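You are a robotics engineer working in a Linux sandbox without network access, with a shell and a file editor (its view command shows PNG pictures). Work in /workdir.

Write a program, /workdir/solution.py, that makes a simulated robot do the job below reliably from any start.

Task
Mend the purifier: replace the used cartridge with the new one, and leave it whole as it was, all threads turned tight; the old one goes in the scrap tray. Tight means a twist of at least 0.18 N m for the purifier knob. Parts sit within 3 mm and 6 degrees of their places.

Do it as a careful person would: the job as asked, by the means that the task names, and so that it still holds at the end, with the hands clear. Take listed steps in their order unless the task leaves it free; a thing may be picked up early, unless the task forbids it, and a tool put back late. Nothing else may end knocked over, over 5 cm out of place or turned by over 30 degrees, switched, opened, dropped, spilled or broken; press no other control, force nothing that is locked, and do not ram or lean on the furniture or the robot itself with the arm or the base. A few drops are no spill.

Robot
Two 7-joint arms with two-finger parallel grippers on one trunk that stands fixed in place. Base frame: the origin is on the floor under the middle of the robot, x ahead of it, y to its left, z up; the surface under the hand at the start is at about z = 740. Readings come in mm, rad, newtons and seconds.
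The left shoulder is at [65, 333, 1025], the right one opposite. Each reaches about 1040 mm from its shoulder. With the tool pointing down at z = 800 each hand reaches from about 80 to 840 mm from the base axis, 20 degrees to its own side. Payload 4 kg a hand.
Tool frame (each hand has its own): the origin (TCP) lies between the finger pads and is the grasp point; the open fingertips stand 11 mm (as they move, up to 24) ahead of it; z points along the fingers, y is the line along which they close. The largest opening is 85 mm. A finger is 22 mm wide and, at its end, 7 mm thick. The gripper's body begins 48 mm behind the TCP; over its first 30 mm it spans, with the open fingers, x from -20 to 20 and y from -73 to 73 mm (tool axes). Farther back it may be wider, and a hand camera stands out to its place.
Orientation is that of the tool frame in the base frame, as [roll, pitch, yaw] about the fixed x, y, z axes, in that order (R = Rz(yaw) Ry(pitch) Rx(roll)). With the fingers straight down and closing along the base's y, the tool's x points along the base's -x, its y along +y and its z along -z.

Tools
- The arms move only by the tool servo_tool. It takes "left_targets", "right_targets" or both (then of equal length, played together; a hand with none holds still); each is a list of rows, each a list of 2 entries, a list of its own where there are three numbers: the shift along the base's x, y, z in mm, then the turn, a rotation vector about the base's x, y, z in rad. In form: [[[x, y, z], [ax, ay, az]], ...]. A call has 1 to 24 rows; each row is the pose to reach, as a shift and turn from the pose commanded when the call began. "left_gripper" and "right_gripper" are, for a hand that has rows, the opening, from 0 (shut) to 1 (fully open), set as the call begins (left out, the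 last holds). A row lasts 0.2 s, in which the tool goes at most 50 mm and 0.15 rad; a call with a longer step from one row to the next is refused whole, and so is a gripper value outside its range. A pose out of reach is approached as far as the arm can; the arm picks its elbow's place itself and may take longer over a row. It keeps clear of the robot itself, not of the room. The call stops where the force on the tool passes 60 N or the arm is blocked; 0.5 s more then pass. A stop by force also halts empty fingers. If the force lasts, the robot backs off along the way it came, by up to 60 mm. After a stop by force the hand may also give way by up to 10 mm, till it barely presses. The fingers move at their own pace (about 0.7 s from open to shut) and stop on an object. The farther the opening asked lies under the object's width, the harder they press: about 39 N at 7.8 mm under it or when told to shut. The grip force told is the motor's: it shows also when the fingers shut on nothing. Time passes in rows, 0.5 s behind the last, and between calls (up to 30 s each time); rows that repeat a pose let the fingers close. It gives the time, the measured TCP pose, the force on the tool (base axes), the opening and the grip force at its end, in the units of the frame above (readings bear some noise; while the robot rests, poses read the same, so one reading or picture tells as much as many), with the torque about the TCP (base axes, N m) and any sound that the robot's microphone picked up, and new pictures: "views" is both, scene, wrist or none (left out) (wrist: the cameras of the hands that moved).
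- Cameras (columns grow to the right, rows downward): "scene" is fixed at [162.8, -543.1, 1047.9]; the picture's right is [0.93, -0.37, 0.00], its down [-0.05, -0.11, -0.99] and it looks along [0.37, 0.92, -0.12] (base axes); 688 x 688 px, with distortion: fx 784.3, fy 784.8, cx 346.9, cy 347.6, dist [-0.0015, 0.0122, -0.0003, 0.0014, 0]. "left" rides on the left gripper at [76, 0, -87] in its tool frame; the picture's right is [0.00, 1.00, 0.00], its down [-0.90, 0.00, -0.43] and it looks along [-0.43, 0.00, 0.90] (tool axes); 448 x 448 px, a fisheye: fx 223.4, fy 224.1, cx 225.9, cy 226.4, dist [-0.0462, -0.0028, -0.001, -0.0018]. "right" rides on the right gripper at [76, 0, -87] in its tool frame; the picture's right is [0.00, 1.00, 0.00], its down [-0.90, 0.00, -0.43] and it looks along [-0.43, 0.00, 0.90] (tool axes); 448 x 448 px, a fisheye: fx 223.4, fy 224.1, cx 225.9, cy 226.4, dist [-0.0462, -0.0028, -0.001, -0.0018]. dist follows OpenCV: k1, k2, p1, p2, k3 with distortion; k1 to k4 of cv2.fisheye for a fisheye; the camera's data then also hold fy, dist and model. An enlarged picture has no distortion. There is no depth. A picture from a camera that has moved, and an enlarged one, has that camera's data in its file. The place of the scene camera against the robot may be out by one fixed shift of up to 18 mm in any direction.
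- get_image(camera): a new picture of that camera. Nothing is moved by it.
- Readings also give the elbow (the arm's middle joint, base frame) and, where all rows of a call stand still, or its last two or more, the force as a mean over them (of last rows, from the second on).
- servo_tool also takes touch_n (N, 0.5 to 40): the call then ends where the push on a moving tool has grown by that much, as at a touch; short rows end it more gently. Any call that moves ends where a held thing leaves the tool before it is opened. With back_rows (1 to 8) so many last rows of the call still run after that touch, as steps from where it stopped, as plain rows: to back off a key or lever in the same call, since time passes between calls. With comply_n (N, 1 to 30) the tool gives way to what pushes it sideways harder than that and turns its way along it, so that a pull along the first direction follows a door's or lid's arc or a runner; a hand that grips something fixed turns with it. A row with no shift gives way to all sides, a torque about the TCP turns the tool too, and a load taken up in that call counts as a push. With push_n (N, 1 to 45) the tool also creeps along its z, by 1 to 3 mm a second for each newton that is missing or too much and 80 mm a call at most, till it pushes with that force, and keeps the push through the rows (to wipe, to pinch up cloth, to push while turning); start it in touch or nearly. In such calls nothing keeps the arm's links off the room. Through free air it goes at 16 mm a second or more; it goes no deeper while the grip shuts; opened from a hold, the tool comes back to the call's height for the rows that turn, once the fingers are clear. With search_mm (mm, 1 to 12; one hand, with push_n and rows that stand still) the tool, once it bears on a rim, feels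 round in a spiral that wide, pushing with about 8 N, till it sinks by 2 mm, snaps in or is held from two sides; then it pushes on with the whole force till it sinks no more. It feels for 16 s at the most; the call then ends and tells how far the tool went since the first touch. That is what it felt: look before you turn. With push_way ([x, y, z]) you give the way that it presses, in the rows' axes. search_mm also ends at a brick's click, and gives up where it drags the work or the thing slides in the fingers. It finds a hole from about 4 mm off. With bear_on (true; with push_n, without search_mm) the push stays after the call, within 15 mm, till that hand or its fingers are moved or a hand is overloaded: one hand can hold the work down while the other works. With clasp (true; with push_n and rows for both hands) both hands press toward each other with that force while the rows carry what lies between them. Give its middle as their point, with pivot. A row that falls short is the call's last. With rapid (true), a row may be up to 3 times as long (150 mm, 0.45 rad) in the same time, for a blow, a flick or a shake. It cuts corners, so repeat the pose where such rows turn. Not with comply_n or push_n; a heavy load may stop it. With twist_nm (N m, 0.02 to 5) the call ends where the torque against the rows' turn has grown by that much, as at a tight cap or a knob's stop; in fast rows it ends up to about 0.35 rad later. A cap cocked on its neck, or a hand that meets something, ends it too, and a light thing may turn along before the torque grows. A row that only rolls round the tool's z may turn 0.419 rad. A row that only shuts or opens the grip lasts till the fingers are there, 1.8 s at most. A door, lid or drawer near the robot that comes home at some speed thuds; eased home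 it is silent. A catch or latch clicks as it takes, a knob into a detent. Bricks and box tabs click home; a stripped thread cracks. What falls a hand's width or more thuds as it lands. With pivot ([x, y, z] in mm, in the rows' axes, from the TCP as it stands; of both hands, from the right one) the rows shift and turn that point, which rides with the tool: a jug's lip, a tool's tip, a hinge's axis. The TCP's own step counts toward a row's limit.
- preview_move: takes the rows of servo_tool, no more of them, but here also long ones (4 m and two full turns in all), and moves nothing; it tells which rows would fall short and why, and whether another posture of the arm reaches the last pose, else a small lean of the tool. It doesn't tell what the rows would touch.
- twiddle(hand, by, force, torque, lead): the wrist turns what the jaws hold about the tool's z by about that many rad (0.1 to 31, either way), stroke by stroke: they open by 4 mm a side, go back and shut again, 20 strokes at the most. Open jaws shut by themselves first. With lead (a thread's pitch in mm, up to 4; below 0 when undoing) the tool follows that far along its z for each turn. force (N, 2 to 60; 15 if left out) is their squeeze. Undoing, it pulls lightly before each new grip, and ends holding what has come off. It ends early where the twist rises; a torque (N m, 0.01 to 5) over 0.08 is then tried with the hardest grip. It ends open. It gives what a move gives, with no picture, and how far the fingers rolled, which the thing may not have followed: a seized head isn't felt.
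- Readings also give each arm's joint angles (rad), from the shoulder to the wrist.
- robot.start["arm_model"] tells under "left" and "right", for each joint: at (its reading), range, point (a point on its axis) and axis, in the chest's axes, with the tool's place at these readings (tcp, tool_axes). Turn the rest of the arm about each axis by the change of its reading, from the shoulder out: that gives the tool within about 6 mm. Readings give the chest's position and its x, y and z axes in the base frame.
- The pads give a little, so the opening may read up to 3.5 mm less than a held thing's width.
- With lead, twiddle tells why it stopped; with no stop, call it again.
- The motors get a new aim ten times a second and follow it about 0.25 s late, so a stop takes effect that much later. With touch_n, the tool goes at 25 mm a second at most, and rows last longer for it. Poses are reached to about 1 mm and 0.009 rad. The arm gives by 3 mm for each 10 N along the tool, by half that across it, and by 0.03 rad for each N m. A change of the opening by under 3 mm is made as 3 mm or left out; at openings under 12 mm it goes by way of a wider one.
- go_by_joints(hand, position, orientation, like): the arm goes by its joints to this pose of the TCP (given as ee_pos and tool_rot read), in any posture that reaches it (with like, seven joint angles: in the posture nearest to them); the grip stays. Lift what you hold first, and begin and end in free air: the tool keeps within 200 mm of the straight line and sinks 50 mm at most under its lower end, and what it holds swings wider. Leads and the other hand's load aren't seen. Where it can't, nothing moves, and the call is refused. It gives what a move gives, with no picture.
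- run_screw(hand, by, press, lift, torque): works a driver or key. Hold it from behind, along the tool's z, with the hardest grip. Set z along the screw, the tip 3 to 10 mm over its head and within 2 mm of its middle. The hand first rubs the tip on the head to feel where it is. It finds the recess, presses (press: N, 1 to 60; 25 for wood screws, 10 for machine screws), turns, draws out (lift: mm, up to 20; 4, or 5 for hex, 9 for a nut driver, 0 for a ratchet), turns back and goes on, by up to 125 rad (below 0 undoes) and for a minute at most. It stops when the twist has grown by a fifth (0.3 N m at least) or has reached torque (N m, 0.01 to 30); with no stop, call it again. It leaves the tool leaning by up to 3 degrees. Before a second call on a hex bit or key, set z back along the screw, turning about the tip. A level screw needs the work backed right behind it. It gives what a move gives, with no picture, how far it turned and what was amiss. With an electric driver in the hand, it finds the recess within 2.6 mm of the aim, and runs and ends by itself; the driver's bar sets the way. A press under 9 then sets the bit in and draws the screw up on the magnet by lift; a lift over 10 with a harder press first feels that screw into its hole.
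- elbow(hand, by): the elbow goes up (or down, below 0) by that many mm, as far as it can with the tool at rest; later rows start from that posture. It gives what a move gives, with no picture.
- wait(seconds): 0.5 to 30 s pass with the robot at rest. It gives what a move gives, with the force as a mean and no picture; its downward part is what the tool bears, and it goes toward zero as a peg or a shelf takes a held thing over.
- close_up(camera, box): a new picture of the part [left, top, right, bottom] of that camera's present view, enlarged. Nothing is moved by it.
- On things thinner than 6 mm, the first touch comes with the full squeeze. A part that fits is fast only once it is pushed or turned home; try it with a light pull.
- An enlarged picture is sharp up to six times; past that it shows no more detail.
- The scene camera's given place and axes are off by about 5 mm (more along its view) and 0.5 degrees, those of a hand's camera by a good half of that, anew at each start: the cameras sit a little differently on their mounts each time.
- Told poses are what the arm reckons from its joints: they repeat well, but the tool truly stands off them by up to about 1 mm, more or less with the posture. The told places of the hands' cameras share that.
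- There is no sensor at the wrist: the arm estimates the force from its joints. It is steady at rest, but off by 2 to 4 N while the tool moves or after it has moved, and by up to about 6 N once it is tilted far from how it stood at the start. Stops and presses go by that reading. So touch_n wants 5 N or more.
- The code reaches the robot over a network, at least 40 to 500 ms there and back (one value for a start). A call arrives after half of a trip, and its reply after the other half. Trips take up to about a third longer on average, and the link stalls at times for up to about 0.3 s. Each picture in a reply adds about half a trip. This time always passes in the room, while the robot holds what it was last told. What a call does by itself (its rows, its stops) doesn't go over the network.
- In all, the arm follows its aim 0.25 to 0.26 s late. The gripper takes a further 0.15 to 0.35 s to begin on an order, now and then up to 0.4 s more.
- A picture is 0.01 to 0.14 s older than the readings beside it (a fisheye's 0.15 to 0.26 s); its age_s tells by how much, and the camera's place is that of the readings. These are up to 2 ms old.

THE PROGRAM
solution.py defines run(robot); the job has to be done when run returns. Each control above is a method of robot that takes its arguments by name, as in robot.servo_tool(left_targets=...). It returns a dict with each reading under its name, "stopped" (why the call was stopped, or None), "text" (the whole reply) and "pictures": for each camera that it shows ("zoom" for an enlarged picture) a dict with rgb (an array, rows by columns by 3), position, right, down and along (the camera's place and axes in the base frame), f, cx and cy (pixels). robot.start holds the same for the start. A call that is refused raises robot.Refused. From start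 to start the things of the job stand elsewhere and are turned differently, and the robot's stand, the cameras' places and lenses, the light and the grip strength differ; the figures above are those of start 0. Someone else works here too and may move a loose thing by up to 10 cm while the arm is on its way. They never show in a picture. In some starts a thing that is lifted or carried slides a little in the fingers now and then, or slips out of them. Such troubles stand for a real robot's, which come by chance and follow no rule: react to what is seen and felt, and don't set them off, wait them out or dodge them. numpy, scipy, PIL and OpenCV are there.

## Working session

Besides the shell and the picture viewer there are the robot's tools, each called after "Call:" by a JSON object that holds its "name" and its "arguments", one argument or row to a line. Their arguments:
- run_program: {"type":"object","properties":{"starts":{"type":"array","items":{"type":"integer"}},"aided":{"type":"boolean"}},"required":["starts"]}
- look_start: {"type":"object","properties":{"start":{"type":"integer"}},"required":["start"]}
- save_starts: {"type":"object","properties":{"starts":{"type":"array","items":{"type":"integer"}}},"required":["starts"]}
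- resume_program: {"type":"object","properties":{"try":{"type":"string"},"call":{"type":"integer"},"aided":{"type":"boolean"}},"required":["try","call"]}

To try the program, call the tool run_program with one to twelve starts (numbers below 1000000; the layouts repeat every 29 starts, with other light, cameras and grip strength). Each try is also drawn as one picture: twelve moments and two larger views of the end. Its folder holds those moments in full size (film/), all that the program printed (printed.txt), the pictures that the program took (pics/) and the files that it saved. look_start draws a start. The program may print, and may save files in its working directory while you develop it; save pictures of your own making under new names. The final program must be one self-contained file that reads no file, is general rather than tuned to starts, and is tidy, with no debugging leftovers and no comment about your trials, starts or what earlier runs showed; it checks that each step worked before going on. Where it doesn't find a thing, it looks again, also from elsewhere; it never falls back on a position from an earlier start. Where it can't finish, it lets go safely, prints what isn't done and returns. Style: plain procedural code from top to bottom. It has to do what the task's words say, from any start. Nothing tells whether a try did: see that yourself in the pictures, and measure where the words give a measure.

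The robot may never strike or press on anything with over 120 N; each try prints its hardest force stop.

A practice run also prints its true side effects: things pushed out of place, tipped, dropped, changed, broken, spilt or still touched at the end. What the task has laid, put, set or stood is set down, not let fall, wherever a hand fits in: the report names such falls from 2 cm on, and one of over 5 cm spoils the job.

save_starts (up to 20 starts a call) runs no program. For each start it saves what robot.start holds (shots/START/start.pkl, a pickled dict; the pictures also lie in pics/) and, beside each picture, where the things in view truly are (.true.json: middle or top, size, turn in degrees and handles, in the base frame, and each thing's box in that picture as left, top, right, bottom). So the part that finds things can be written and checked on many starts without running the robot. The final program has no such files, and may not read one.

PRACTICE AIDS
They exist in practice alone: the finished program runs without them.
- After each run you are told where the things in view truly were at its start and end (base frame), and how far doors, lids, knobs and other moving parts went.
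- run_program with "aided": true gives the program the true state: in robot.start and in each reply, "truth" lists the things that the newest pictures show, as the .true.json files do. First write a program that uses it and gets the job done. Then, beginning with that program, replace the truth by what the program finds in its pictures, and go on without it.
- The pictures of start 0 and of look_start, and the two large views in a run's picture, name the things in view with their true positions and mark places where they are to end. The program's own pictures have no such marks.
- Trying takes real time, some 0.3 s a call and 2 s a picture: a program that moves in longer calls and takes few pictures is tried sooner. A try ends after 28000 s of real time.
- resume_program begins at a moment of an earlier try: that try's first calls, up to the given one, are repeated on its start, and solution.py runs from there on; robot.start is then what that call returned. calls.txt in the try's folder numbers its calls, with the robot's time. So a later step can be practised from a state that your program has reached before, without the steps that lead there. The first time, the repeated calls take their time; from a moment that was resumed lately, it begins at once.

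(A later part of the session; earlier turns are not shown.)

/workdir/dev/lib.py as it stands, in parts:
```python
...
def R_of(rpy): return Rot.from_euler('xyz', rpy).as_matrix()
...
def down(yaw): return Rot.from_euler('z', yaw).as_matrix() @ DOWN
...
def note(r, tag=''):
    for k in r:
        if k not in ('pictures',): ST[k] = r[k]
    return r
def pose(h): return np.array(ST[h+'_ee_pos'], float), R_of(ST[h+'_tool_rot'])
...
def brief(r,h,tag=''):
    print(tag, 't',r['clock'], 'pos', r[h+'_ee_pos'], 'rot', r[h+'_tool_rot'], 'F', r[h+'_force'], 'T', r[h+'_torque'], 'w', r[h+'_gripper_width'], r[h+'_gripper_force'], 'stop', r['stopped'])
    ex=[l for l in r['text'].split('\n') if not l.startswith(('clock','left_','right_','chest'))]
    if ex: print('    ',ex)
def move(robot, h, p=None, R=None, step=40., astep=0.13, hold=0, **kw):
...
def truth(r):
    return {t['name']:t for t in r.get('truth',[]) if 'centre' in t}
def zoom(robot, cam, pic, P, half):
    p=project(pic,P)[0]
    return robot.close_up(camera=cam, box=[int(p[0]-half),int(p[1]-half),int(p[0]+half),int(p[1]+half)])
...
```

Call:
{"name": "resume_program", "arguments": {
  "try": "runs/008_start0",
  "call": 144,
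  "aided": true
}}

```text
start 0: the program ran to its end; ended at 569 s after 22 calls; force stops 0; side effects: none; picture: runs/009_start0/film.png
truly, at the start (base frame, mm): purifier foot middle [564.0, 137.0, 808.0], turned -122.0 degrees; new cartridge middle [634.0, 221.0, 780.0], turned -121.0 degrees; purifier housing middle [555.0, 152.0, 813.0], turned -122.0 degrees; purifier knob middle [555.0, 152.0, 876.0], turned -122.0 degrees; scrap tray top [451.0, 372.0, 744.0], turned -92.0 degrees; water basin middle [497.0, -65.0, 760.0], turned -90.0 degrees; scrap tray middle [451.0, 372.0, 755.0], turned -92.0 degrees; water pump middle [447.0, -195.0, 766.0], turned -90.0 degrees; battery cover middle [542.0, -195.0, 755.0], turned -90.0 degrees; battery middle [607.0, -160.0, 765.0], turned -90.0 degrees; battery middle [607.0, -230.0, 765.0], turned -90.0 degrees; noodle strainer middle [669.0, -65.0, 761.0], turned -90.0 degrees
truly, at the end (base frame, mm): purifier foot middle [564.0, 137.0, 808.0], turned -123.0 degrees; new cartridge middle [643.0, 204.0, 780.0], turned -121.0 degrees; purifier housing middle [555.0, 152.0, 813.0], turned -129.0 degrees; purifier knob middle [419.0, 57.0, 752.0], turned 74.0 degrees; used cartridge middle [451.0, 371.0, 784.0], turned -90.0 degrees; scrap tray top [451.0, 372.0, 744.0], turned -92.0 degrees; water basin middle [497.0, -65.0, 760.0], turned -90.0 degrees; scrap tray middle [451.0, 372.0, 755.0], turned -92.0 degrees; noodle strainer middle [669.0, -65.0, 761.0], turned -90.0 degrees; leaflet middle [824.0, 260.0, 873.0], turned -100.0 degrees; battery middle [607.0, -160.0, 765.0], turned -90.0 degrees; water pump middle [447.0, -195.0, 766.0], turned -90.0 degrees; dipping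 cup middle [682.0, -168.0, 762.0], turned -90.0 degrees; battery cover middle [542.0, -195.0, 755.0], turned -90.0 degrees; battery middle [607.0, -230.0, 765.0], turned -90.0 degrees; pump spout middle [678.0, -237.0, 753.0], turned 80.0 degrees
start 449.9 [556.2, 151.6, 903.6] F [-0.6, 1.9, 0.5] T [-0.1, -0.22, 0.05] w 0.0 28.2 j7 -2.135 []
first 457.7 [555.9, 150.9, 897.7] F [-1.9, 0.7, 3.5] T [-0.1, 0.07, 0.03] w 0.0 28.0 j7 2.058 []
      [('knob', [419.0, 57.0, 752.0], 74.0, 0), ('foot', [564.0, 137.0, 808.0], -122.0, 0)]
open 459.8 [555.9, 151.0, 897.7] F [-1.5, 1.6, -0.4] T [-0.15, -0.2, 0.03] w 49.8 0.1 j7 2.059 []
back 465.3 [556.2, 151.2, 895.1] F [-0.6, 1.6, -0.5] T [-0.05, -0.02, 0.11] w 49.8 0.2 j7 -2.665 []
shut 466.5 [556.3, 151.3, 895.2] F [-0.1, 1.3, 0.0] T [-0.02, 0.02, 0.1] w 30.8 0.1 j7 -2.662 []
turn 471.6 [555.9, 152.0, 894.2] F [-1.7, 0.7, 1.0] T [0.07, -0.31, 0.08] w 30.8 0.0 j7 1.262 []
      [('knob', [419.0, 57.0, 752.0], 74.0, 0), ('foot', [564.0, 137.0, 808.0], -122.0, 0)]
open 473.0 [556.4, 151.3, 893.7] F [-1.1, 2.3, 0.3] T [-0.18, -0.25, 0.01] w 49.8 0.0 j7 1.262 []
back 478.1 [555.9, 151.1, 893.4] F [-0.9, 2.4, 0.3] T [-0.15, -0.03, -0.14] w 49.8 0.1 j7 -2.649 []
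shut 479.6 [556.0, 151.2, 893.5] F [-1.1, 2.0, 0.3] T [-0.08, -0.1, -0.09] w 30.8 0.1 j7 -2.651 []
turn 480.7 [556.6, 152.5, 892.9] F [-0.9, 0.7, 0.7] T [0.01, -0.23, 0.06] w 30.8 0.0 j7 -2.442 ['stopped in row 2 (left hand): the torque grew by the amount asked; the commanded pose is now the measured one']
      [('knob', [419.0, 57.0, 752.0], 74.0, 0), ('foot', [564.0, 137.0, 808.0], -122.0, 0)]
open 482.2 [556.4, 152.4, 892.6] F [-1.3, 0.6, 0.3] T [0.03, -0.28, 0.04] w 49.8 0.1 j7 -2.443 []
back 484.9 [556.2, 153.0, 892.2] F [0.1, 0.7, 0.6] T [-0.06, 0.05, 0.07] w 49.8 0.0 j7 -3.063 ['left hand out of reach, approached as far as the arm can: row 3 (row 3: joint 6, 7 at its end (1 is at the sho']
shut 486.1 [556.3, 153.0, 892.3] F [0.1, 0.7, 0.6] T [-0.07, 0.05, 0.06] w 30.8 0.1 j7 -3.063 []
turn 491.2 [555.6, 153.0, 891.2] F [0.0, 1.3, 0.1] T [-0.02, 0.03, -0.03] w 30.8 0.0 j7 0.785 []
      [('knob', [419.0, 57.0, 752.0], 74.0, 0), ('foot', [564.0, 137.0, 808.0], -122.0, 0)]
open 492.9 [555.6, 152.9, 891.2] F [-0.9, 1.1, 0.3] T [0.0, -0.09, -0.02] w 49.8 0.1 j7 0.785 []
back 495.6 [555.7, 153.0, 891.0] F [-0.1, 0.7, -0.4] T [0.05, 0.04, 0.0] w 49.8 0.0 j7 -0.754 []
twiddle 568.8 [555.3, 152.2, 892.7] F [-0.6, 0.7, 0.0] T [0.08, -0.03, 0.06] w 14.1 0.0 j7 2.923 ['fingers rolled: 17.279', 'strokes: 6']
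      [('knob', [419.0, 57.0, 752.0], 74.0, 0), ('foot', [564.0, 137.0, 808.0], -123.0, 0)]
```

```bash
cd /workdir; cat > dev/e7.py <<'E'
import pickle
H='left'
def run(robot):
    note(robot.start); T=truth(robot.start); out={'survey':[],'cal':[],'cart':[]}
    k=np.array(T['purifier knob']['centre']); c=np.array(T['new cartridge']['centre']); fy=np.radians(T['purifier foot']['yaw']+90)
    move(robot,'right',[380,-300,1120])
    for p in ([480,340,1080],[680,320,1080],[680,130,1080],[480,130,1080]):
        r=move(robot,H,p,down(-0.3),step=50,views='wrist',hold=1); brief(r,H); out['survey'].append(r['pictures'][H]); T.update(truth(r))
    out['survey'].append(robot.get_image(camera='scene')['pictures']['scene'])
    out['T']=T
    for yaw,off,z in ((-0.2,76,1000),(-0.2,76,925),(-0.2,0,925),(-1.7,0,925),(-3.2,0,925),(-3.2,0,1000)):
        R=down(yaw); p=k-R[:,0]*off; p[2]=z
        r=move(robot,H,p,R,step=50,hold=2); brief(r,H)
        cam=dict(robot.start['pictures'][H]); p0=np.array(robot.start[H+'_ee_pos']); R0=R_of(robot.start[H+'_tool_rot']); p1,R1=pose(H); D=R1@R0.T
        cam['position']=p1+D@(cam['position']-p0)
        for a in ('right','down','along'): cam[a]=D@cam[a]
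        d=np.linalg.norm(cam['position']-[k[0],k[1],864])
        z=zoom(robot,H,cam,[k[0],k[1],864],max(38,223*45/d))['pictures']['zoom']; z['tcp']=p1; z['R']=R1; out['cal'].append(z)
    move(robot,H,None,down(-0.3))
    print(robot.preview_move(left_targets=[[list(map(float,np.array([c[0],c[1],960])-pose(H)[0])),[0,0,0]],[list(map(float,np.array([c[0],c[1],815])-pose(H)[0])),[0,0,0]]])['text'])
    move(robot,H,[c[0],c[1],1000])
    r=move(robot,H,[c[0],c[1],880],down(-0.3),views='wrist',hold=2); brief(r,H); out['cart'].append(r['pictures'][H])
    out['cart'].append(zoom(robot,H,r['pictures'][H],[c[0],c[1],820],50)['pictures']['zoom'])
    pickle.dump(out,open('data.pkl','wb'))
E
cat dev/lib.py dev/e7.py > solution.py
```

```text
(no output)
```

Call:
{"name": "run_program", "arguments": {
  "starts": [1,6,7,27],
  "aided": true
}}

```text
start 1: the program ran to its end; ended at 35 s after 23 calls; force stops 0; side effects: none; picture: runs/010_start1/film.png
truly, at the start (base frame, mm): purifier foot middle [433.0, 46.0, 808.0], turned -78.0 degrees; new cartridge middle [564.0, 280.0, 780.0], turned -88.0 degrees; purifier housing middle [416.0, 50.0, 813.0], turned -78.0 degrees; purifier knob middle [416.0, 50.0, 876.0], turned -78.0 degrees; scrap tray top [517.0, 376.0, 744.0], turned 31.0 degrees; scrap tray middle [517.0, 376.0, 755.0], turned 31.0 degrees; leaflet middle [715.0, 193.0, 873.0], turned -89.0 degrees; water basin middle [397.0, -115.0, 760.0], turned -90.0 degrees; battery middle [507.0, -210.0, 765.0], turned -90.0 degrees; noodle strainer middle [569.0, -115.0, 761.0], turned -90.0 degrees; battery cover middle [442.0, -245.0, 755.0], turned -90.0 degrees; dipping cup middle [582.0, -218.0, 762.0], turned -90.0 degrees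; battery middle [507.0, -280.0, 765.0], turned -90.0 degrees; water pump middle [347.0, -245.0, 766.0], turned -90.0 degrees; pump spout middle [578.0, -286.0, 753.0], turned 80.0 degrees
truly, at the end (base frame, mm): purifier foot middle [433.0, 46.0, 808.0], turned -78.0 degrees; new cartridge middle [564.0, 280.0, 780.0], turned -88.0 degrees; purifier housing middle [416.0, 50.0, 813.0], turned -78.0 degrees; purifier knob middle [416.0, 50.0, 876.0], turned -78.0 degrees; scrap tray top [517.0, 376.0, 744.0], turned 31.0 degrees; scrap tray middle [517.0, 376.0, 755.0], turned 31.0 degrees; leaflet middle [715.0, 193.0, 873.0], turned -89.0 degrees; battery cover middle [442.0, -245.0, 755.0], turned -90.0 degrees; water pump middle [347.0, -245.0, 766.0], turned -90.0 degrees; battery middle [507.0, -280.0, 765.0], turned -90.0 degrees; battery middle [507.0, -210.0, 765.0], turned -90.0 degrees; water basin middle [397.0, -115.0, 760.0], turned -90.0 degrees; noodle strainer middle [569.0, -115.0, 761.0], turned -90.0 degrees; pump spout middle [578.0, -286.0, 753.0], turned 80.0 degrees; dipping cup middle [582.0, -218.0, 762.0], turned -90.0 degrees
 t 3.5 pos [480.0, 340.0, 1079.5] rot [-3.141, 0.0, 2.841] F [-0.8, -0.8, 0.4] T [0.07, -0.1, -0.07] w 85.0 0.0 stop None
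     ["left joints allow a turn about the tool's z of: [5.934, -1.222]"]
 t 5.7 pos [679.8, 320.2, 1080.2] rot [3.14, -0.002, 2.841] F [-2.5, 1.2, -1.2] T [-0.13, -0.19, -0.03] w 85.0 0.1 stop None
     ["left joints allow a turn about the tool's z of: [5.934, -0.349]"]
 t 7.3 pos [679.8, 177.5, 1079.3] rot [3.14, 0.0, 2.841] F [-0.8, 0.2, -1.2] T [-0.16, -0.09, -0.11] w 85.0 0.1 stop None
     ['left hand out of reach, approached as far as the arm can: row 4 (row 4: joint 6, 7 at its end (1 is at the shoulder); short by 48.0 mm and 0.0 rad)', "left joints allow a turn about the tool's z of: [6.109, 0.0]"]
 t 10.0 pos [480.2, 130.6, 1081.2] rot [-3.138, 0.005, 2.843] F [-0.7, -0.6, -0.8] T [0.0, -0.05, 0.05] w 85.0 0.0 stop None
     ["left joints allow a turn about the tool's z of: [6.283, -0.524]"]
 t 12.1 pos [490.3, 34.1, 999.6] rot [3.14, -0.005, 2.945] F [-0.3, 1.0, 1.0] T [-0.25, 0.06, -0.03] w 85.0 0.1 stop None
     ["left joints allow a turn about the tool's z of: [6.283, -0.175]"]
 t 13.9 pos [490.3, 34.8, 924.8] rot [3.141, 0.005, 2.936] F [-2.1, 0.6, 0.4] T [-0.08, -0.25, -0.15] w 85.0 0.0 stop None
     ["left joints allow a turn about the tool's z of: [6.283, -0.349]"]
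 t 15.8 pos [416.4, 50.7, 925.6] rot [-3.138, -0.003, 2.946] F [-0.4, 1.1, -0.6] T [-0.4, -0.06, -0.06] w 85.0 0.1 stop None
     ["left joints allow a turn about the tool's z of: [6.283, -0.524]"]
 t 19.6 pos [416.1, 49.3, 924.9] rot [3.138, 0.003, 1.436] F [-1.0, -0.5, -1.0] T [0.1, 0.02, -0.09] w 85.0 0.0 stop None
     ["left joints allow a turn about the tool's z of: [6.109, -1.92]"]
 t 23.4 pos [415.3, 50.1, 924.2] rot [-3.14, 0.0, -0.056] F [-1.6, 1.1, -0.1] T [-0.33, -0.3, -0.06] w 85.0 0.1 stop None
     ["left joints allow a turn about the tool's z of: [4.712, -3.491]"]
 t 25.2 pos [416.5, 49.7, 1000.7] rot [-3.14, 0.0, -0.056] F [-0.4, 0.6, -0.1] T [-0.26, -0.01, -0.04] w 85.0 0.2 stop None
     ["left joints allow a turn about the tool's z of: [3.84, -3.491]"]
every row is in reach
 t 34.8 pos [563.2, 279.9, 880.0] rot [3.14, 0.001, 2.84] F [0.4, 0.0, -0.5] T [0.01, 0.03, -0.05] w 85.0 0.0 stop None
     ["left joints allow a turn about the tool's z of: [6.283, -0.873]"]

start 6: the program ran to its end; ended at 25 s after 23 calls; force stops 0; side effects: none; picture: runs/010_start6/film.png
truly, at the start (base frame, mm): purifier foot middle [484.0, 31.0, 808.0], turned -95.0 degrees; new cartridge middle [527.0, 290.0, 780.0], turned -90.0 degrees; purifier housing middle [469.0, 40.0, 813.0], turned -95.0 degrees; purifier knob middle [469.0, 40.0, 876.0], turned -95.0 degrees; scrap tray top [384.0, 284.0, 744.0], turned 129.0 degrees; water basin middle [397.0, -115.0, 760.0], turned -90.0 degrees; scrap tray middle [384.0, 284.0, 755.0], turned 129.0 degrees; battery middle [507.0, -210.0, 765.0], turned -90.0 degrees; water pump middle [347.0, -245.0, 766.0], turned -90.0 degrees; battery cover middle [442.0, -245.0, 755.0], turned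 -90.0 degrees; noodle strainer middle [569.0, -115.0, 761.0], turned -90.0 degrees
truly, at the end (base frame, mm): purifier foot middle [484.0, 31.0, 808.0], turned -95.0 degrees; new cartridge middle [527.0, 290.0, 780.0], turned -90.0 degrees; purifier housing middle [469.0, 40.0, 813.0], turned -95.0 degrees; purifier knob middle [469.0, 40.0, 876.0], turned -95.0 degrees; scrap tray top [384.0, 284.0, 744.0], turned 129.0 degrees; scrap tray middle [384.0, 284.0, 755.0], turned 129.0 degrees; leaflet middle [738.0, 233.0, 873.0], turned -95.0 degrees; noodle strainer middle [569.0, -115.0, 761.0], turned -90.0 degrees; water basin middle [397.0, -115.0, 760.0], turned -90.0 degrees; battery cover middle [442.0, -245.0, 755.0], turned -90.0 degrees; water pump middle [347.0, -245.0, 766.0], turned -90.0 degrees; battery middle [507.0, -280.0, 765.0], turned -90.0 degrees; battery middle [507.0, -210.0, 765.0], turned -90.0 degrees; pump spout middle [578.0, -286.0, 753.0], turned 80.0 degrees; dipping cup middle [582.0, -218.0, 762.0], turned -90.0 degrees
eft joints allow a turn about the tool's z of: [0.698, -6.109]", 'hardest press of base, trunk or arm so far: 60 N', 'stops so far: 3']
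 t 11.8 pos [543.4, 25.2, 924.9] rot [3.142, -0.003, 2.938] F [0.1, -0.3, -1.1] T [0.04, 0.1, 0.08] w 85.2 0.1 stop None
     ["left joints allow a turn about the tool's z of: [0.873, -6.283]", 'hardest press of base, trunk or arm so far: 60 N', 'stops so far: 3']
 t 13.4 pos [469.4, 39.9, 924.9] rot [-3.14, 0.007, 2.946] F [0.3, -0.1, -0.8] T [0.28, 0.06, 0.0] w 85.2 0.0 stop None
     ["left joints allow a turn about the tool's z of: [1.222, -6.283]", 'hardest press of base, trunk or arm so far: 60 N', 'stops so far: 3']
 t 17.0 pos [467.8, 40.2, 924.3] rot [3.14, -0.004, 1.62] F [-0.6, -0.9, -1.5] T [0.26, 0.05, 0.17] w 85.2 0.1 stop None
     ['left hand out of reach, approached as far as the arm can: row 11 (row 11: joint 6, 7 at its end (1 is at the shoulder); short by 1.0 mm and 0.052 rad)', "left joints allow a turn about the tool's z of: [0.0, -6.283]", 'hardest press of base, trunk or arm so far: 60 N', 'stops so far: 3']
 t 18.0 pos [466.8, 39.5, 924.6] rot [3.138, -0.005, 1.621] F [-0.1, -0.7, -1.2] T [0.3, 0.16, 0.15] w 85.2 0.0 stop None
     ['left hand out of reach, approached as far as the arm can: row 1 (row 1: joint 6, 7 at its end (1 is at the shoulder); short by 1.0 mm and 0.122 rad)', "left joints allow a turn about the tool's z of: [0.0, -6.283]", 'hardest press of base, trunk or arm so far: 60 N', 'stops so far: 3']
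 t 19.1 pos [465.6, 40.4, 924.7] rot [3.135, 0.004, 1.613] F [-0.2, -0.9, -0.6] T [0.37, 0.02, 0.13] w 85.2 0.0 stop None
     ['left hand out of reach, approached as far as the arm can: row 1 (row 1: joint 6, 7 at its end (1 is at the shoulder); short by 6.0 mm and 0.122 rad)', "left joints allow a turn about the tool's z of: [0.0, -6.283]", 'hardest press of base, trunk or arm so far: 60 N', 'stops so far: 3']
every row is in reach
 t 24.7 pos [491.0, 147.1, 952.5] rot [3.135, -0.004, 2.815] F [0.5, 0.0, -1.5] T [0.06, 0.17, 0.2] w 85.2 0.1 stop stopped in row 2 (left hand): the arm was blocked (forearm on something outside); the commanded pose is now the measured one
     ["left joints allow a turn about the tool's z of: [1.047, -6.283]", 'the left forearm leant on something, up to 54 N', 'hardest press of base, trunk or arm so far: 60 N', 'stops so far: 5', 'stopped in row 2 (left hand): the arm was blocked (forearm on something outside); the commanded pose is now the measured one']

start 7: the program ran to its end; ended at 33 s after 23 calls; force stops 0; side effects: none; picture: runs/010_start7/film.png
truly, at the start (base frame, mm): purifier foot middle [572.0, 161.0, 808.0], turned -45.0 degrees; new cartridge middle [718.0, 382.0, 780.0], turned -95.0 degrees; purifier housing middle [556.0, 155.0, 813.0], turned -45.0 degrees; purifier knob middle [556.0, 155.0, 876.0], turned -45.0 degrees; scrap tray top [694.0, 488.0, 744.0], turned 148.0 degrees; water basin middle [547.0, -15.0, 760.0], turned -90.0 degrees; water pump middle [497.0, -145.0, 766.0], turned -90.0 degrees; battery cover middle [592.0, -145.0, 755.0], turned -90.0 degrees
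truly, at the end (base frame, mm): purifier foot middle [572.0, 161.0, 808.0], turned -45.0 degrees; new cartridge middle [718.0, 382.0, 780.0], turned -95.0 degrees; purifier housing middle [556.0, 155.0, 813.0], turned -45.0 degrees; purifier knob middle [556.0, 155.0, 876.0], turned -45.0 degrees; scrap tray top [694.0, 488.0, 744.0], turned 148.0 degrees; scrap tray middle [694.0, 488.0, 755.0], turned 148.0 degrees; leaflet middle [906.0, 288.0, 873.0], turned -90.0 degrees; water pump middle [497.0, -145.0, 766.0], turned -90.0 degrees; noodle strainer middle [719.0, -15.0, 761.0], turned -90.0 degrees; battery cover middle [592.0, -145.0, 755.0], turned -90.0 degrees
 t 3.8 pos [480.4, 339.6, 1080.2] rot [-3.14, -0.003, 2.845] F [0.8, 1.6, 0.4] T [-0.34, 0.22, 0.16] w 85.3 0.0 stop None
     ["left joints allow a turn about the tool's z of: [6.109, -0.349]"]
 t 5.8 pos [679.7, 320.7, 1079.5] rot [-3.14, 0.004, 2.838] F [-0.6, 2.2, -0.3] T [-0.5, 0.0, 0.14] w 85.3 0.0 stop None
     ["left joints allow a turn about the tool's z of: [5.934, -0.349]"]
 t 7.6 pos [679.1, 177.1, 1080.0] rot [3.138, 0.002, 2.839] F [0.0, 2.0, 0.0] T [-0.29, 0.0, 0.12] w 85.3 0.0 stop None
     ['left hand out of reach, approached as far as the arm can: row 4 (row 4: joint 6, 7 at its end (1 is at the shoulder); short by 48.0 mm and 0.0 rad)', "left joints allow a turn about the tool's z of: [6.109, 0.0]"]
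 t 10.1 pos [480.0, 130.2, 1080.3] rot [-3.14, 0.0, 2.839] F [0.2, 2.9, 0.0] T [-0.42, 0.06, 0.04] w 85.3 0.0 stop None
     ["left joints allow a turn about the tool's z of: [6.283, 0.0]"]
 t 12.1 pos [630.8, 140.2, 999.7] rot [3.141, 0.002, 2.941] F [-0.8, 0.5, -0.8] T [-0.13, -0.14, 0.08] w 85.3 0.1 stop None
     ["left joints allow a turn about the tool's z of: [6.283, 0.0]"]
 t 13.6 pos [630.5, 139.9, 924.8] rot [3.142, -0.004, 2.948] F [-0.5, 1.1, 0.8] T [-0.39, -0.04, 0.13] w 85.3 0.1 stop None
     ["left joints allow a turn about the tool's z of: [6.283, -0.175]"]
 t 15.1 pos [556.2, 154.9, 925.5] rot [3.14, 0.004, 2.937] F [-0.4, 1.8, 0.5] T [-0.35, 0.02, -0.01] w 85.3 0.1 stop None
     ["left joints allow a turn about the tool's z of: [6.283, -0.524]"]
 t 18.6 pos [555.8, 154.9, 925.5] rot [-3.14, 0.002, 1.442] F [0.2, 1.2, 1.1] T [-0.2, 0.15, 0.02] w 85.3 0.1 stop None
     ["left joints allow a turn about the tool's z of: [5.585, -2.094]"]
 t 22.1 pos [556.2, 155.0, 924.5] rot [-3.14, -0.007, -0.057] F [0.0, 0.9, 0.5] T [-0.24, 0.01, 0.09] w 85.3 0.1 stop None
     ["left joints allow a turn about the tool's z of: [4.014, -3.491]"]
 t 23.5 pos [556.0, 155.3, 1000.3] rot [3.14, 0.001, -0.058] F [-0.3, 1.7, 0.8] T [-0.23, -0.01, 0.06] w 85.3 0.0 stop None
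     ["left joints allow a turn about the tool's z of: [4.014, -3.491]"]
every row is in reach
 t 32.7 pos [717.8, 381.7, 879.3] rot [3.14, 0.002, 2.843] F [1.4, 1.8, 1.0] T [-0.29, 0.24, 0.17] w 85.3 0.1 stop None
     ["left joints allow a turn about the tool's z of: [6.109, -0.524]"]

start 27: the program ran to its end; ended at 46 s after 23 calls; force stops 0; side effects: none; picture: runs/010_start27/film.png
truly, at the start (base frame, mm): purifier foot middle [652.0, 185.0, 808.0], turned -124.0 degrees; new cartridge middle [805.0, 353.0, 780.0], turned -108.0 degrees; purifier housing middle [644.0, 201.0, 813.0], turned -124.0 degrees; purifier knob middle [644.0, 201.0, 876.0], turned -124.0 degrees; scrap tray top [686.0, 413.0, 744.0], turned -77.0 degrees; water pump middle [547.0, -145.0, 766.0], turned -90.0 degrees; water basin middle [597.0, -15.0, 760.0], turned -90.0 degrees; scrap tray middle [686.0, 413.0, 755.0], turned -77.0 degrees
truly, at the end (base frame, mm): purifier foot middle [652.0, 185.0, 808.0], turned -124.0 degrees; new cartridge middle [805.0, 353.0, 780.0], turned -108.0 degrees; purifier housing middle [644.0, 201.0, 813.0], turned -124.0 degrees; purifier knob middle [644.0, 201.0, 876.0], turned -124.0 degrees; scrap tray top [686.0, 413.0, 744.0], turned -77.0 degrees; leaflet middle [957.0, 316.0, 873.0], turned -89.0 degrees; scrap tray middle [686.0, 413.0, 755.0], turned -77.0 degrees; noodle strainer middle [769.0, -15.0, 761.0], turned -90.0 degrees; water basin middle [597.0, -15.0, 760.0], turned -90.0 degrees; water pump middle [547.0, -145.0, 766.0], turned -90.0 degrees
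49]"]
 t 7.5 pos [679.5, 320.6, 1079.6] rot [-3.138, 0.002, 2.84] F [1.7, -0.4, 0.1] T [-0.01, 0.13, 0.16] w 85.3 0.0 stop None
     ["left joints allow a turn about the tool's z of: [5.934, -0.349]"]
 t 9.4 pos [679.7, 181.7, 1081.0] rot [-3.141, 0.004, 2.841] F [0.9, -1.1, -0.1] T [0.09, 0.24, 0.03] w 85.3 0.1 stop None
     ['left hand out of reach, approached as far as the arm can: row 3 (row 3: joint 6, 7 at its end (1 is at the shoulder); short by 5.0 mm and 0.0 rad)', "left joints allow a turn about the tool's z of: [6.109, 0.0]"]
 t 12.5 pos [479.6, 130.7, 1079.4] rot [-3.141, -0.005, 2.84] F [0.5, -1.5, -0.4] T [0.1, -0.01, 0.07] w 85.3 0.2 stop None
     ["left joints allow a turn about the tool's z of: [6.283, 0.0]"]
 t 17.2 pos [719.1, 185.4, 999.8] rot [-3.14, 0.002, 2.946] F [1.5, -1.7, 0.9] T [0.23, 0.12, 0.1] w 85.3 0.1 stop None
     ["left joints allow a turn about the tool's z of: [6.109, 0.0]"]
 t 19.6 pos [718.8, 186.3, 925.2] rot [3.142, -0.002, 2.943] F [1.4, -0.3, 0.4] T [-0.09, 0.18, 0.07] w 85.3 0.1 stop None
     ["left joints allow a turn about the tool's z of: [6.283, -0.175]"]
 t 22.1 pos [643.1, 201.4, 925.3] rot [3.142, 0.0, 2.943] F [2.7, 0.0, -0.3] T [-0.11, 0.34, -0.06] w 85.3 0.0 stop None
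     ["left joints allow a turn about the tool's z of: [6.283, -0.349]"]
 t 26.6 pos [644.8, 200.3, 924.7] rot [3.14, -0.002, 1.438] F [0.4, -1.1, -1.8] T [0.15, -0.01, -0.11] w 85.3 0.0 stop None
     ["left joints allow a turn about the tool's z of: [5.061, -1.92]"]
 t 31.1 pos [644.1, 201.3, 925.4] rot [-3.138, 0.002, -0.06] F [0.1, -1.3, 0.8] T [0.27, -0.11, 0.15] w 85.3 0.0 stop None
     ["left joints allow a turn about the tool's z of: [3.491, -3.491]"]
 t 33.5 pos [644.0, 201.0, 999.9] rot [3.137, -0.002, -0.052] F [2.2, -1.5, -0.8] T [0.22, 0.24, 0.08] w 85.3 0.0 stop None
     ["left joints allow a turn about the tool's z of: [3.316, -3.316]"]
left hand would fall short: row 1, 2 (row 1: joint 4 at its end (1 is at the shoulder); short by 75.0 mm and 0.0 rad; no clear posture reaches the last pose from here; it does with the tool turned by [0.122, -0.227, 0.0] rad about the base axes)
 t 44.9 pos [753.2, 307.4, 969.2] rot [-3.142, 0.013, 2.835] F [1.9, -0.1, -0.9] T [0.16, 0.28, -0.15] w 85.3 0.0 stop None
     ['left hand out of reach, approached as far as the arm can: row 2 (row 2: joint 4 at its end (1 is at the shoulder); short by 38.0 mm and 0.017 rad)', "left joints allow a turn about the tool's z of: [5.934, -0.175]"]
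```

```bash
cd /workdir; ls -la --time-style=full-iso runs/01[0-3]*/ | grep -v '^d'; grep -v '^ t\|left joints allow' runs/01[0-3]*/printed.txt | cut -c1-400
```

```text
runs/010_start1/:
total 9424
-rw-r--r--  1 agent agent     457 1970-01-01 00:00:00.000000000 +0000 calls.txt
-rw-r--r--  1 agent agent 8653955 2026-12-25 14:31:05.359052521 +0000 data.pkl
-rw-r--r--  1 agent agent  959222 1970-01-01 00:00:00.000000000 +0000 film.png
-rw-r--r--  1 agent agent    2323 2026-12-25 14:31:04.039052465 +0000 printed.txt
-rw-r--r--  1 agent agent    4347 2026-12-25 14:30:20.326435319 +0000 solution.py

runs/010_start27/:
total 9340
-rw-r--r--  1 agent agent     457 1970-01-01 00:00:00.000000000 +0000 calls.txt
-rw-r--r--  1 agent agent 8653483 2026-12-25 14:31:15.487052948 +0000 data.pkl
-rw-r--r--  1 agent agent  874040 1970-01-01 00:00:00.000000000 +0000 film.png
-rw-r--r--  1 agent agent    2686 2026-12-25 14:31:13.563052867 +0000 printed.txt
-rw-r--r--  1 agent agent    4347 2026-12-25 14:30:20.069570375 +0000 solution.py

runs/010_start6/:
total 9424
-rw-r--r--  1 agent agent     455 1970-01-01 00:00:00.000000000 +0000 calls.txt
-rw-r--r--  1 agent agent 8653955 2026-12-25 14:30:54.935052081 +0000 data.pkl
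-rw-r--r--  1 agent agent  955063 1970-01-01 00:00:00.000000000 +0000 film.png
-rw-r--r--  1 agent agent    4595 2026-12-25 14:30:53.239052010 +0000 printed.txt
-rw-r--r--  1 agent agent    4347 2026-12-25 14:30:19.202592615 +0000 solution.py

runs/010_start7/:
total 9400
-rw-r--r--  1 agent agent     457 1970-01-01 00:00:00.000000000 +0000 calls.txt
-rw-r--r--  1 agent agent 8653829 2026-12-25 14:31:04.423052481 +0000 data.pkl
-rw-r--r--  1 agent agent  934655 1970-01-01 00:00:00.000000000 +0000 film.png
-rw-r--r--  1 agent agent    2307 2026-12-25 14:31:03.219052431 +0000 printed.txt
-rw-r--r--  1 agent agent    4347 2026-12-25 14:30:20.457342933 +0000 solution.py
runs/010_start1/printed.txt:every row is in reach
runs/010_start27/printed.txt:left hand would fall short: row 1, 2 (row 1: joint 4 at its end (1 is at the shoulder); short by 75.0 mm and 0.0 rad; no clear posture reaches the last pose from here; it does with the tool turned by [0.122, -0.227, 0.0] rad about the base axes)
runs/010_start6/printed.txt:every row is in reach
runs/010_start7/printed.txt:every row is in reach
```

```bash
cd /workdir; head -12 runs/010_start6/printed.txt | cut -c1-330; python3 - <<'E'
import pickle
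for s in range(29):
    S=pickle.load(open(f'shots/{s}/start.pkl','rb'))
    print(s,S['left_joint angles'],S['left_elbow'],S['right_joint angles'],S['right_elbow'],S['chest position'])
E
```

```text
 t 4.1 pos [440.7, 341.0, 1118.2] rot [3.112, 0.014, 3.025] F [-0.2, 0.1, -1.4] T [0.1, 0.06, 0.07] w 85.2 0.1 stop stopped in row 3 (left hand): the arm was blocked (upper arm on something outside); the commanded pose is now the measured one
     ["left joints allow a turn about the tool's z of: [0.698, -6.283]", 'the left upper arm leant on something, up to 61 N', 'hardest press of base, trunk or arm so far: 60 N', 'stops so far: 1', 'stopped in row 3 (left hand): the arm was blocked (upper arm on something outside); the commanded pose is now the measured one']
 t 5.2 pos [468.3, 338.2, 1116.7] rot [3.105, 0.019, 3.007] F [0.1, -1.6, -1.9] T [0.28, -0.19, 0.07] w 85.2 0.2 stop stopped in row 2 (left hand): the arm was blocked (upper arm on something outside); the commanded pose is now the measured one
     ["left joints allow a turn about the tool's z of: [0.698, -6.283]", 'the left upper arm leant on something, up to 21 N', 'hardest press of base, trunk or arm so far: 60 N', 'stops so far: 2', 'stopped in row 2 (left hand): the arm was blocked (upper arm on something outside); the commanded pose is now the measured one']
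 t 6.3 pos [483.3, 323.3, 1116.2] rot [3.11, 0.03, 2.997] F [-0.2, -0.9, -1.4] T [0.14, -0.08, 0.12] w 85.2 0.0 stop stopped in row 2 (left hand): the arm was blocked; the commanded pose is now the measured one
     ["left joints allow a turn about the tool's z of: [0.698, -6.283]", 'the left upper arm leant on something, up to 25 N', 'hardest press of base, trunk or arm so far: 60 N', 'stops so far: 3', 'stopped in row 2 (left hand): the arm was blocked; the commanded pose is now the measured one']
 t 8.1 pos [479.5, 130.4, 1079.2] rot [-3.14, 0.0, 2.847] F [0.8, 0.5, -1.8] T [-0.08, 0.16, 0.05] w 85.2 0.2 stop None
     ["left joints allow a turn about the tool's z of: [0.873, -6.109]", 'the left upper arm leant on something, up to 10 N', 'hardest press of base, trunk or arm so far: 60 N', 'stops so far: 3']
 t 10.1 pos [543.2, 25.3, 1000.7] rot [3.142, -0.003, 2.938] F [0.6, -0.3, -1.4] T [0.08, 0.11, 0.04] w 85.2 0.1 stop None
     ["left joints allow a turn about the tool's z of: [0.698, -6.109]", 'hardest press of base, trunk or arm so far: 60 N', 'stops so far: 3']
 t 11.8 pos [543.4, 25.2, 924.9] rot [3.142, -0.003, 2.938] F [0.1, -0.3, -1.1] T [0.04, 0.1, 0.08] w 85.2 0.1 stop None
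     ["left joints allow a turn about the tool's z of: [0.873, -6.283]", 'hardest press of base, trunk or arm so far: 60 N', 'stops so far: 3']
0 [1.026, 0.325, 1.393, 1.524, -0.314, 1.559, -2.78] [142.0, 216.0, 1422.0] [0.618, 0.274, -0.161, 1.403, 0.044, 1.468, 2.365] [155.2, -269.0, 1430.2] [0.1, -0.1, 1024.8]
1 [0.908, 0.311, 1.138, 1.599, -0.284, 1.415, -2.887] [150.1, 229.8, 1424.0] [0.335, 0.384, -0.365, 1.14, 0.136, 1.639, 2.475] [209.0, -284.0, 1416.0] [-0.2, -0.0, 1024.7]
2 [0.239, 0.3, 0.595, 1.559, -0.171, 1.333, -2.765] [186.0, 305.9, 1426.0] [0.705, 0.291, -0.056, 1.456, 0.017, 1.395, 2.379] [155.1, -255.9, 1428.1] [0.1, -0.1, 1024.8]
3 [0.396, 0.291, 0.878, 1.375, -0.222, 1.576, -2.684] [178.8, 289.0, 1426.0] [0.66, 0.298, -0.124, 1.466, 0.037, 1.377, 2.356] [160.1, -258.8, 1426.8] [-0.1, -0.1, 1024.5]
4 [-0.415, 0.419, -0.709, 1.447, 0.274, 1.375, 2.84] [210.0, 404.0, 1411.1] [0.599, 0.288, -0.19, 1.471, 0.054, 1.388, 2.351] [161.2, -267.9, 1429.1] [0.0, 0.2, 1024.7]
5 [0.51, 0.429, 1.072, 1.344, -0.374, 1.58, -2.627] [221.1, 250.1, 1404.9] [0.71, 0.265, -0.033, 1.297, 0.007, 1.58, 2.4] [147.0, -262.0, 1430.9] [-0.1, -0.1, 1024.9]
6 [-0.942, 0.272, -1.187, 1.45, 0.251, 1.587, 2.915] [115.0, 422.0, 1432.0] [0.764, 0.284, 0.017, 1.281, -0.005, 1.576, 2.393] [149.0, -251.9, 1428.8] [0.1, 0.0, 1025.0]
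7 [0.106, 0.176, 0.48, 1.449, -0.082, 1.536, -2.772] [136.9, 328.1, 1438.0] [0.84, 0.351, 0.049, 1.197, -0.017, 1.597, 2.347] [160.9, -225.9, 1420.0] [0.1, -0.0, 1024.9]
8 [0.295, 0.325, 0.62, 1.414, -0.188, 1.463, -2.822] [194.1, 296.1, 1422.0] [0.449, 0.412, -0.236, 1.201, 0.094, 1.539, 2.475] [213.1, -262.9, 1410.9] [-0.1, 0.1, 1024.6]
9 [0.459, 0.295, 1.014, 1.564, -0.251, 1.424, -2.569] [178.1, 280.9, 1426.1] [0.796, 0.354, -0.007, 1.381, 0.003, 1.407, 2.339] [166.0, -229.8, 1420.1] [0.1, 0.0, 1024.7]
10 [0.546, 0.408, 1.101, 1.285, -0.363, 1.656, -2.655] [211.8, 248.1, 1409.0] [0.581, 0.284, -0.192, 1.545, 0.054, 1.318, 2.363] [161.1, -270.0, 1429.0] [0.0, 0.1, 1024.7]
11 [1.977, -0.541, 1.395, 1.566, 0.534, 1.663, 2.585] [153.2, 520.3, 1389.1] [0.747, 0.286, -0.01, 1.255, 0.002, 1.6, 2.384] [150.8, -252.8, 1428.9] [0.0, 0.1, 1025.1]
12 [-0.358, 0.298, -0.613, 1.592, 0.175, 1.307, 2.862] [169.8, 378.0, 1428.0] [0.229, 0.375, -0.463, 1.321, 0.166, 1.484, 2.463] [209.1, -300.8, 1417.0] [-0.1, 0.1, 1024.8]
13 [-0.134, 0.037, 0.031, 1.545, -0.002, 1.562, -2.974] [74.0, 337.1, 1445.1] [0.688, 0.23, -0.026, 1.279, 0.005, 1.632, 2.429] [138.0, -272.8, 1434.0] [0.1, 0.0, 1024.9]
14 [0.124, 0.161, 0.648, 1.393, -0.096, 1.62, -2.63] [131.1, 328.1, 1439.9] [0.761, 0.305, -0.012, 1.206, 0.003, 1.63, 2.368] [155.2, -246.0, 1426.1] [-0.0, 0.0, 1024.8]
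15 [-0.892, 0.258, -1.136, 1.398, 0.236, 1.632, 2.925] [117.1, 414.8, 1432.7] [0.712, 0.309, -0.068, 1.44, 0.021, 1.393, 2.361] [159.9, -251.0, 1426.1] [0.1, -0.1, 1025.0]
16 [0.443, 0.483, 0.901, 1.389, -0.377, 1.447, -2.697] [243.8, 251.0, 1395.1] [0.368, 0.379, -0.305, 1.155, 0.112, 1.621, 2.494] [206.1, -280.0, 1416.0] [-0.0, -0.1, 1025.0]
17 [0.988, 0.333, 1.302, 1.538, -0.319, 1.515, -2.822] [147.0, 216.0, 1420.0] [0.421, 0.396, -0.257, 1.131, 0.096, 1.625, 2.487] [209.2, -268.9, 1414.0] [0.1, 0.1, 1024.9]
18 [0.234, 0.262, 0.646, 1.557, -0.159, 1.375, -2.716] [171.1, 309.9, 1430.1] [0.641, 0.271, -0.126, 1.417, 0.033, 1.457, 2.377] [153.0, -267.1, 1429.9] [0.0, 0.1, 1024.9]
19 [0.105, 0.134, 0.374, 1.41, -0.049, 1.606, -2.88] [119.0, 330.1, 1441.1] [0.763, 0.295, 0.005, 1.363, -0.002, 1.482, 2.384] [152.0, -249.1, 1427.0] [-0.0, 0.0, 1024.8]
20 [-0.421, 0.113, -0.764, 1.489, 0.079, 1.569, 2.8] [96.9, 353.8, 1442.9] [0.749, 0.276, 0.005, 1.307, -0.002, 1.559, 2.395] [148.2, -255.9, 1430.0] [-0.0, 0.1, 1024.8]
21 [0.051, 0.175, 0.506, 1.436, -0.086, 1.55, -2.688] [135.9, 332.1, 1439.1] [0.785, 0.337, -0.016, 1.218, 0.005, 1.587, 2.342] [162.1, -236.0, 1421.9] [-0.1, -0.1, 1024.9]
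22 [0.304, 0.286, 0.574, 1.499, -0.155, 1.403, -2.864] [177.9, 300.0, 1426.9] [0.281, 0.374, -0.405, 1.255, 0.145, 1.541, 2.477] [207.0, -293.9, 1417.1] [-0.0, 0.0, 1024.9]
23 [0.143, 0.176, 0.644, 1.374, -0.106, 1.625, -2.655] [138.1, 324.9, 1438.0] [0.824, 0.377, -0.009, 1.166, 0.002, 1.599, 2.311] [169.1, -220.0, 1415.8] [0.1, 0.1, 1024.8]
24 [0.033, 0.033, 0.206, 1.51, -0.007, 1.6, -2.969] [75.0, 334.8, 1445.1] [0.417, 0.403, -0.272, 1.159, 0.105, 1.592, 2.475] [211.9, -269.1, 1412.1] [0.0, 0.2, 1024.8]
25 [0.079, 0.068, 0.206, 1.475, -0.014, 1.599, -3.016] [90.1, 333.0, 1444.9] [0.386, 0.407, -0.332, 1.114, 0.131, 1.641, 2.461] [214.9, -273.1, 1412.0] [-0.0, -0.1, 1024.8]
26 [0.766, 0.154, 0.951, 1.484, -0.124, 1.569, -2.964] [116.1, 288.0, 1439.9] [0.744, 0.298, -0.026, 1.365, 0.007, 1.478, 2.374] [153.9, -251.1, 1427.0] [-0.0, 0.0, 1024.7]
27 [0.026, 0.192, 0.438, 1.429, -0.082, 1.538, -2.735] [143.0, 334.1, 1436.9] [0.716, 0.278, -0.038, 1.311, 0.01, 1.553, 2.388] [150.0, -258.9, 1430.1] [-0.2, 0.2, 1024.8]
28 [0.471, 0.244, 1.117, 1.395, -0.223, 1.635, -2.525] [160.2, 289.0, 1432.1] [0.747, 0.33, -0.044, 1.426, 0.014, 1.386, 2.351] [163.0, -242.1, 1422.9] [0.1, -0.0, 1024.8]
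```

View /workdir/runs/010_start6/film.png

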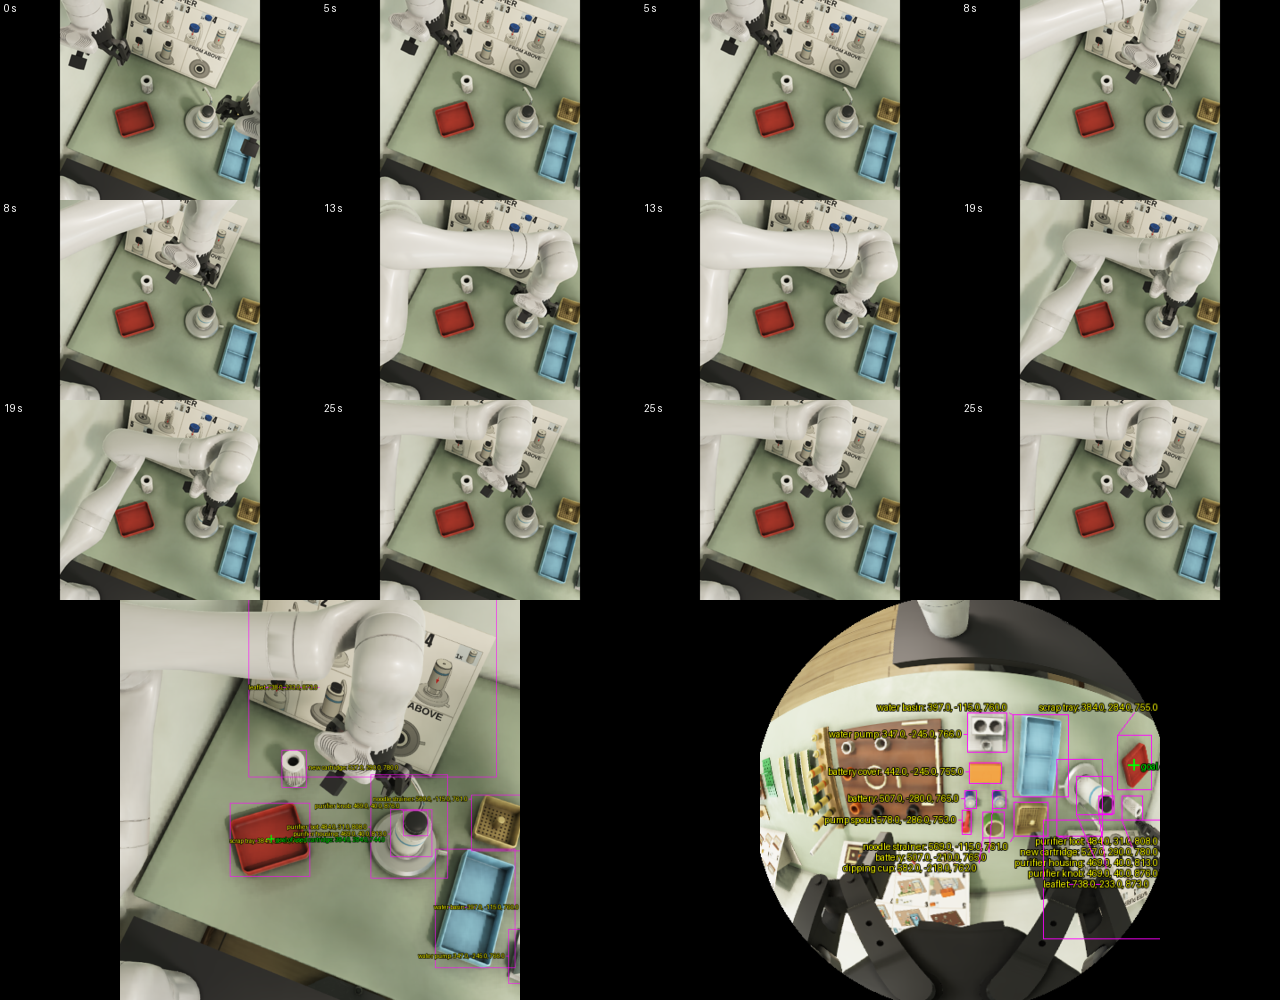

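```bash
cd /workdir; cat > dev/e7.py <<'E'
import pickle
H='left'
def b(r,tag=''):
    ex=[l[:110] for l in r['text'].split('\n') if not l.startswith(('clock','left_','right_','chest','left joints allow'))]
    LOG.append(' '.join(map(str,(tag,r['clock'],r[H+'_ee_pos'],r[H+'_joint angles'],r[H+'_elbow'],ex))))
LOG=[]
def run(robot):
    note(robot.start); T=truth(robot.start); out={'survey':[],'cal':[],'cart':[]}
    k=np.array(T['purifier knob']['centre']); c=np.array(T['new cartridge']['centre']); fy=np.radians(T['purifier foot']['yaw']+90)
    move(robot,'right',[380,-300,1120])
    try:
        r=note(robot.go_by_joints(hand=H,position=[460,280,1080],orientation=[np.pi,0,0],like=[0.15,0.2,0,1.5,0,1.45,0.15])); b(r,'joints')
    except robot.Refused as e:
        print('refused',e); return
    for p in ([460,300,1060],[620,300,1060],[620,130,1060],[460,130,1060]):
        r=move(robot,H,p,down(-np.pi),step=50,views='wrist',hold=1); b(r); out['survey'].append(r['pictures'][H]); T.update(truth(r))
    out['T']=T
    for yaw,off,z in ((-3.14,76,1000),(-3.14,76,925),(-3.14,0,925),(-4.6,0,925),(-2.2,0,925),(-0.8,0,925),(-0.8,0,1000)):
        R=down(yaw); p=k-R[:,0]*off; p[2]=z
        r=move(robot,H,p,R,step=50,hold=2); b(r,yaw)
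        cam=dict(robot.start['pictures'][H]); p0=np.array(robot.start[H+'_ee_pos']); R0=R_of(robot.start[H+'_tool_rot']); p1,R1=pose(H); D=R1@R0.T
        cam['position']=p1+D@(cam['position']-p0)
        for a in ('right','down','along'): cam[a]=D@cam[a]
        d=np.linalg.norm(cam['position']-[k[0],k[1],864])
        z=zoom(robot,H,cam,[k[0],k[1],864],max(38,223*45/d))['pictures']['zoom']; z['tcp']=p1; z['R']=R1; out['cal'].append(z)
    move(robot,H,None,down(-3.14))
    r=move(robot,H,[c[0]-76,c[1],1000]); b(r)
    r=move(robot,H,[c[0]-76,c[1],920],views='wrist',hold=2); b(r); out['cart'].append(r['pictures'][H])
    out['cart'].append(zoom(robot,H,r['pictures'][H],[c[0],c[1],820],50)['pictures']['zoom'])
    pickle.dump(out,open('data.pkl','wb')); open('log.txt','w').write('\n'.join(LOG)+'\n')
E
cat dev/lib.py dev/e7.py > solution.py
```

```text
(no output)
```

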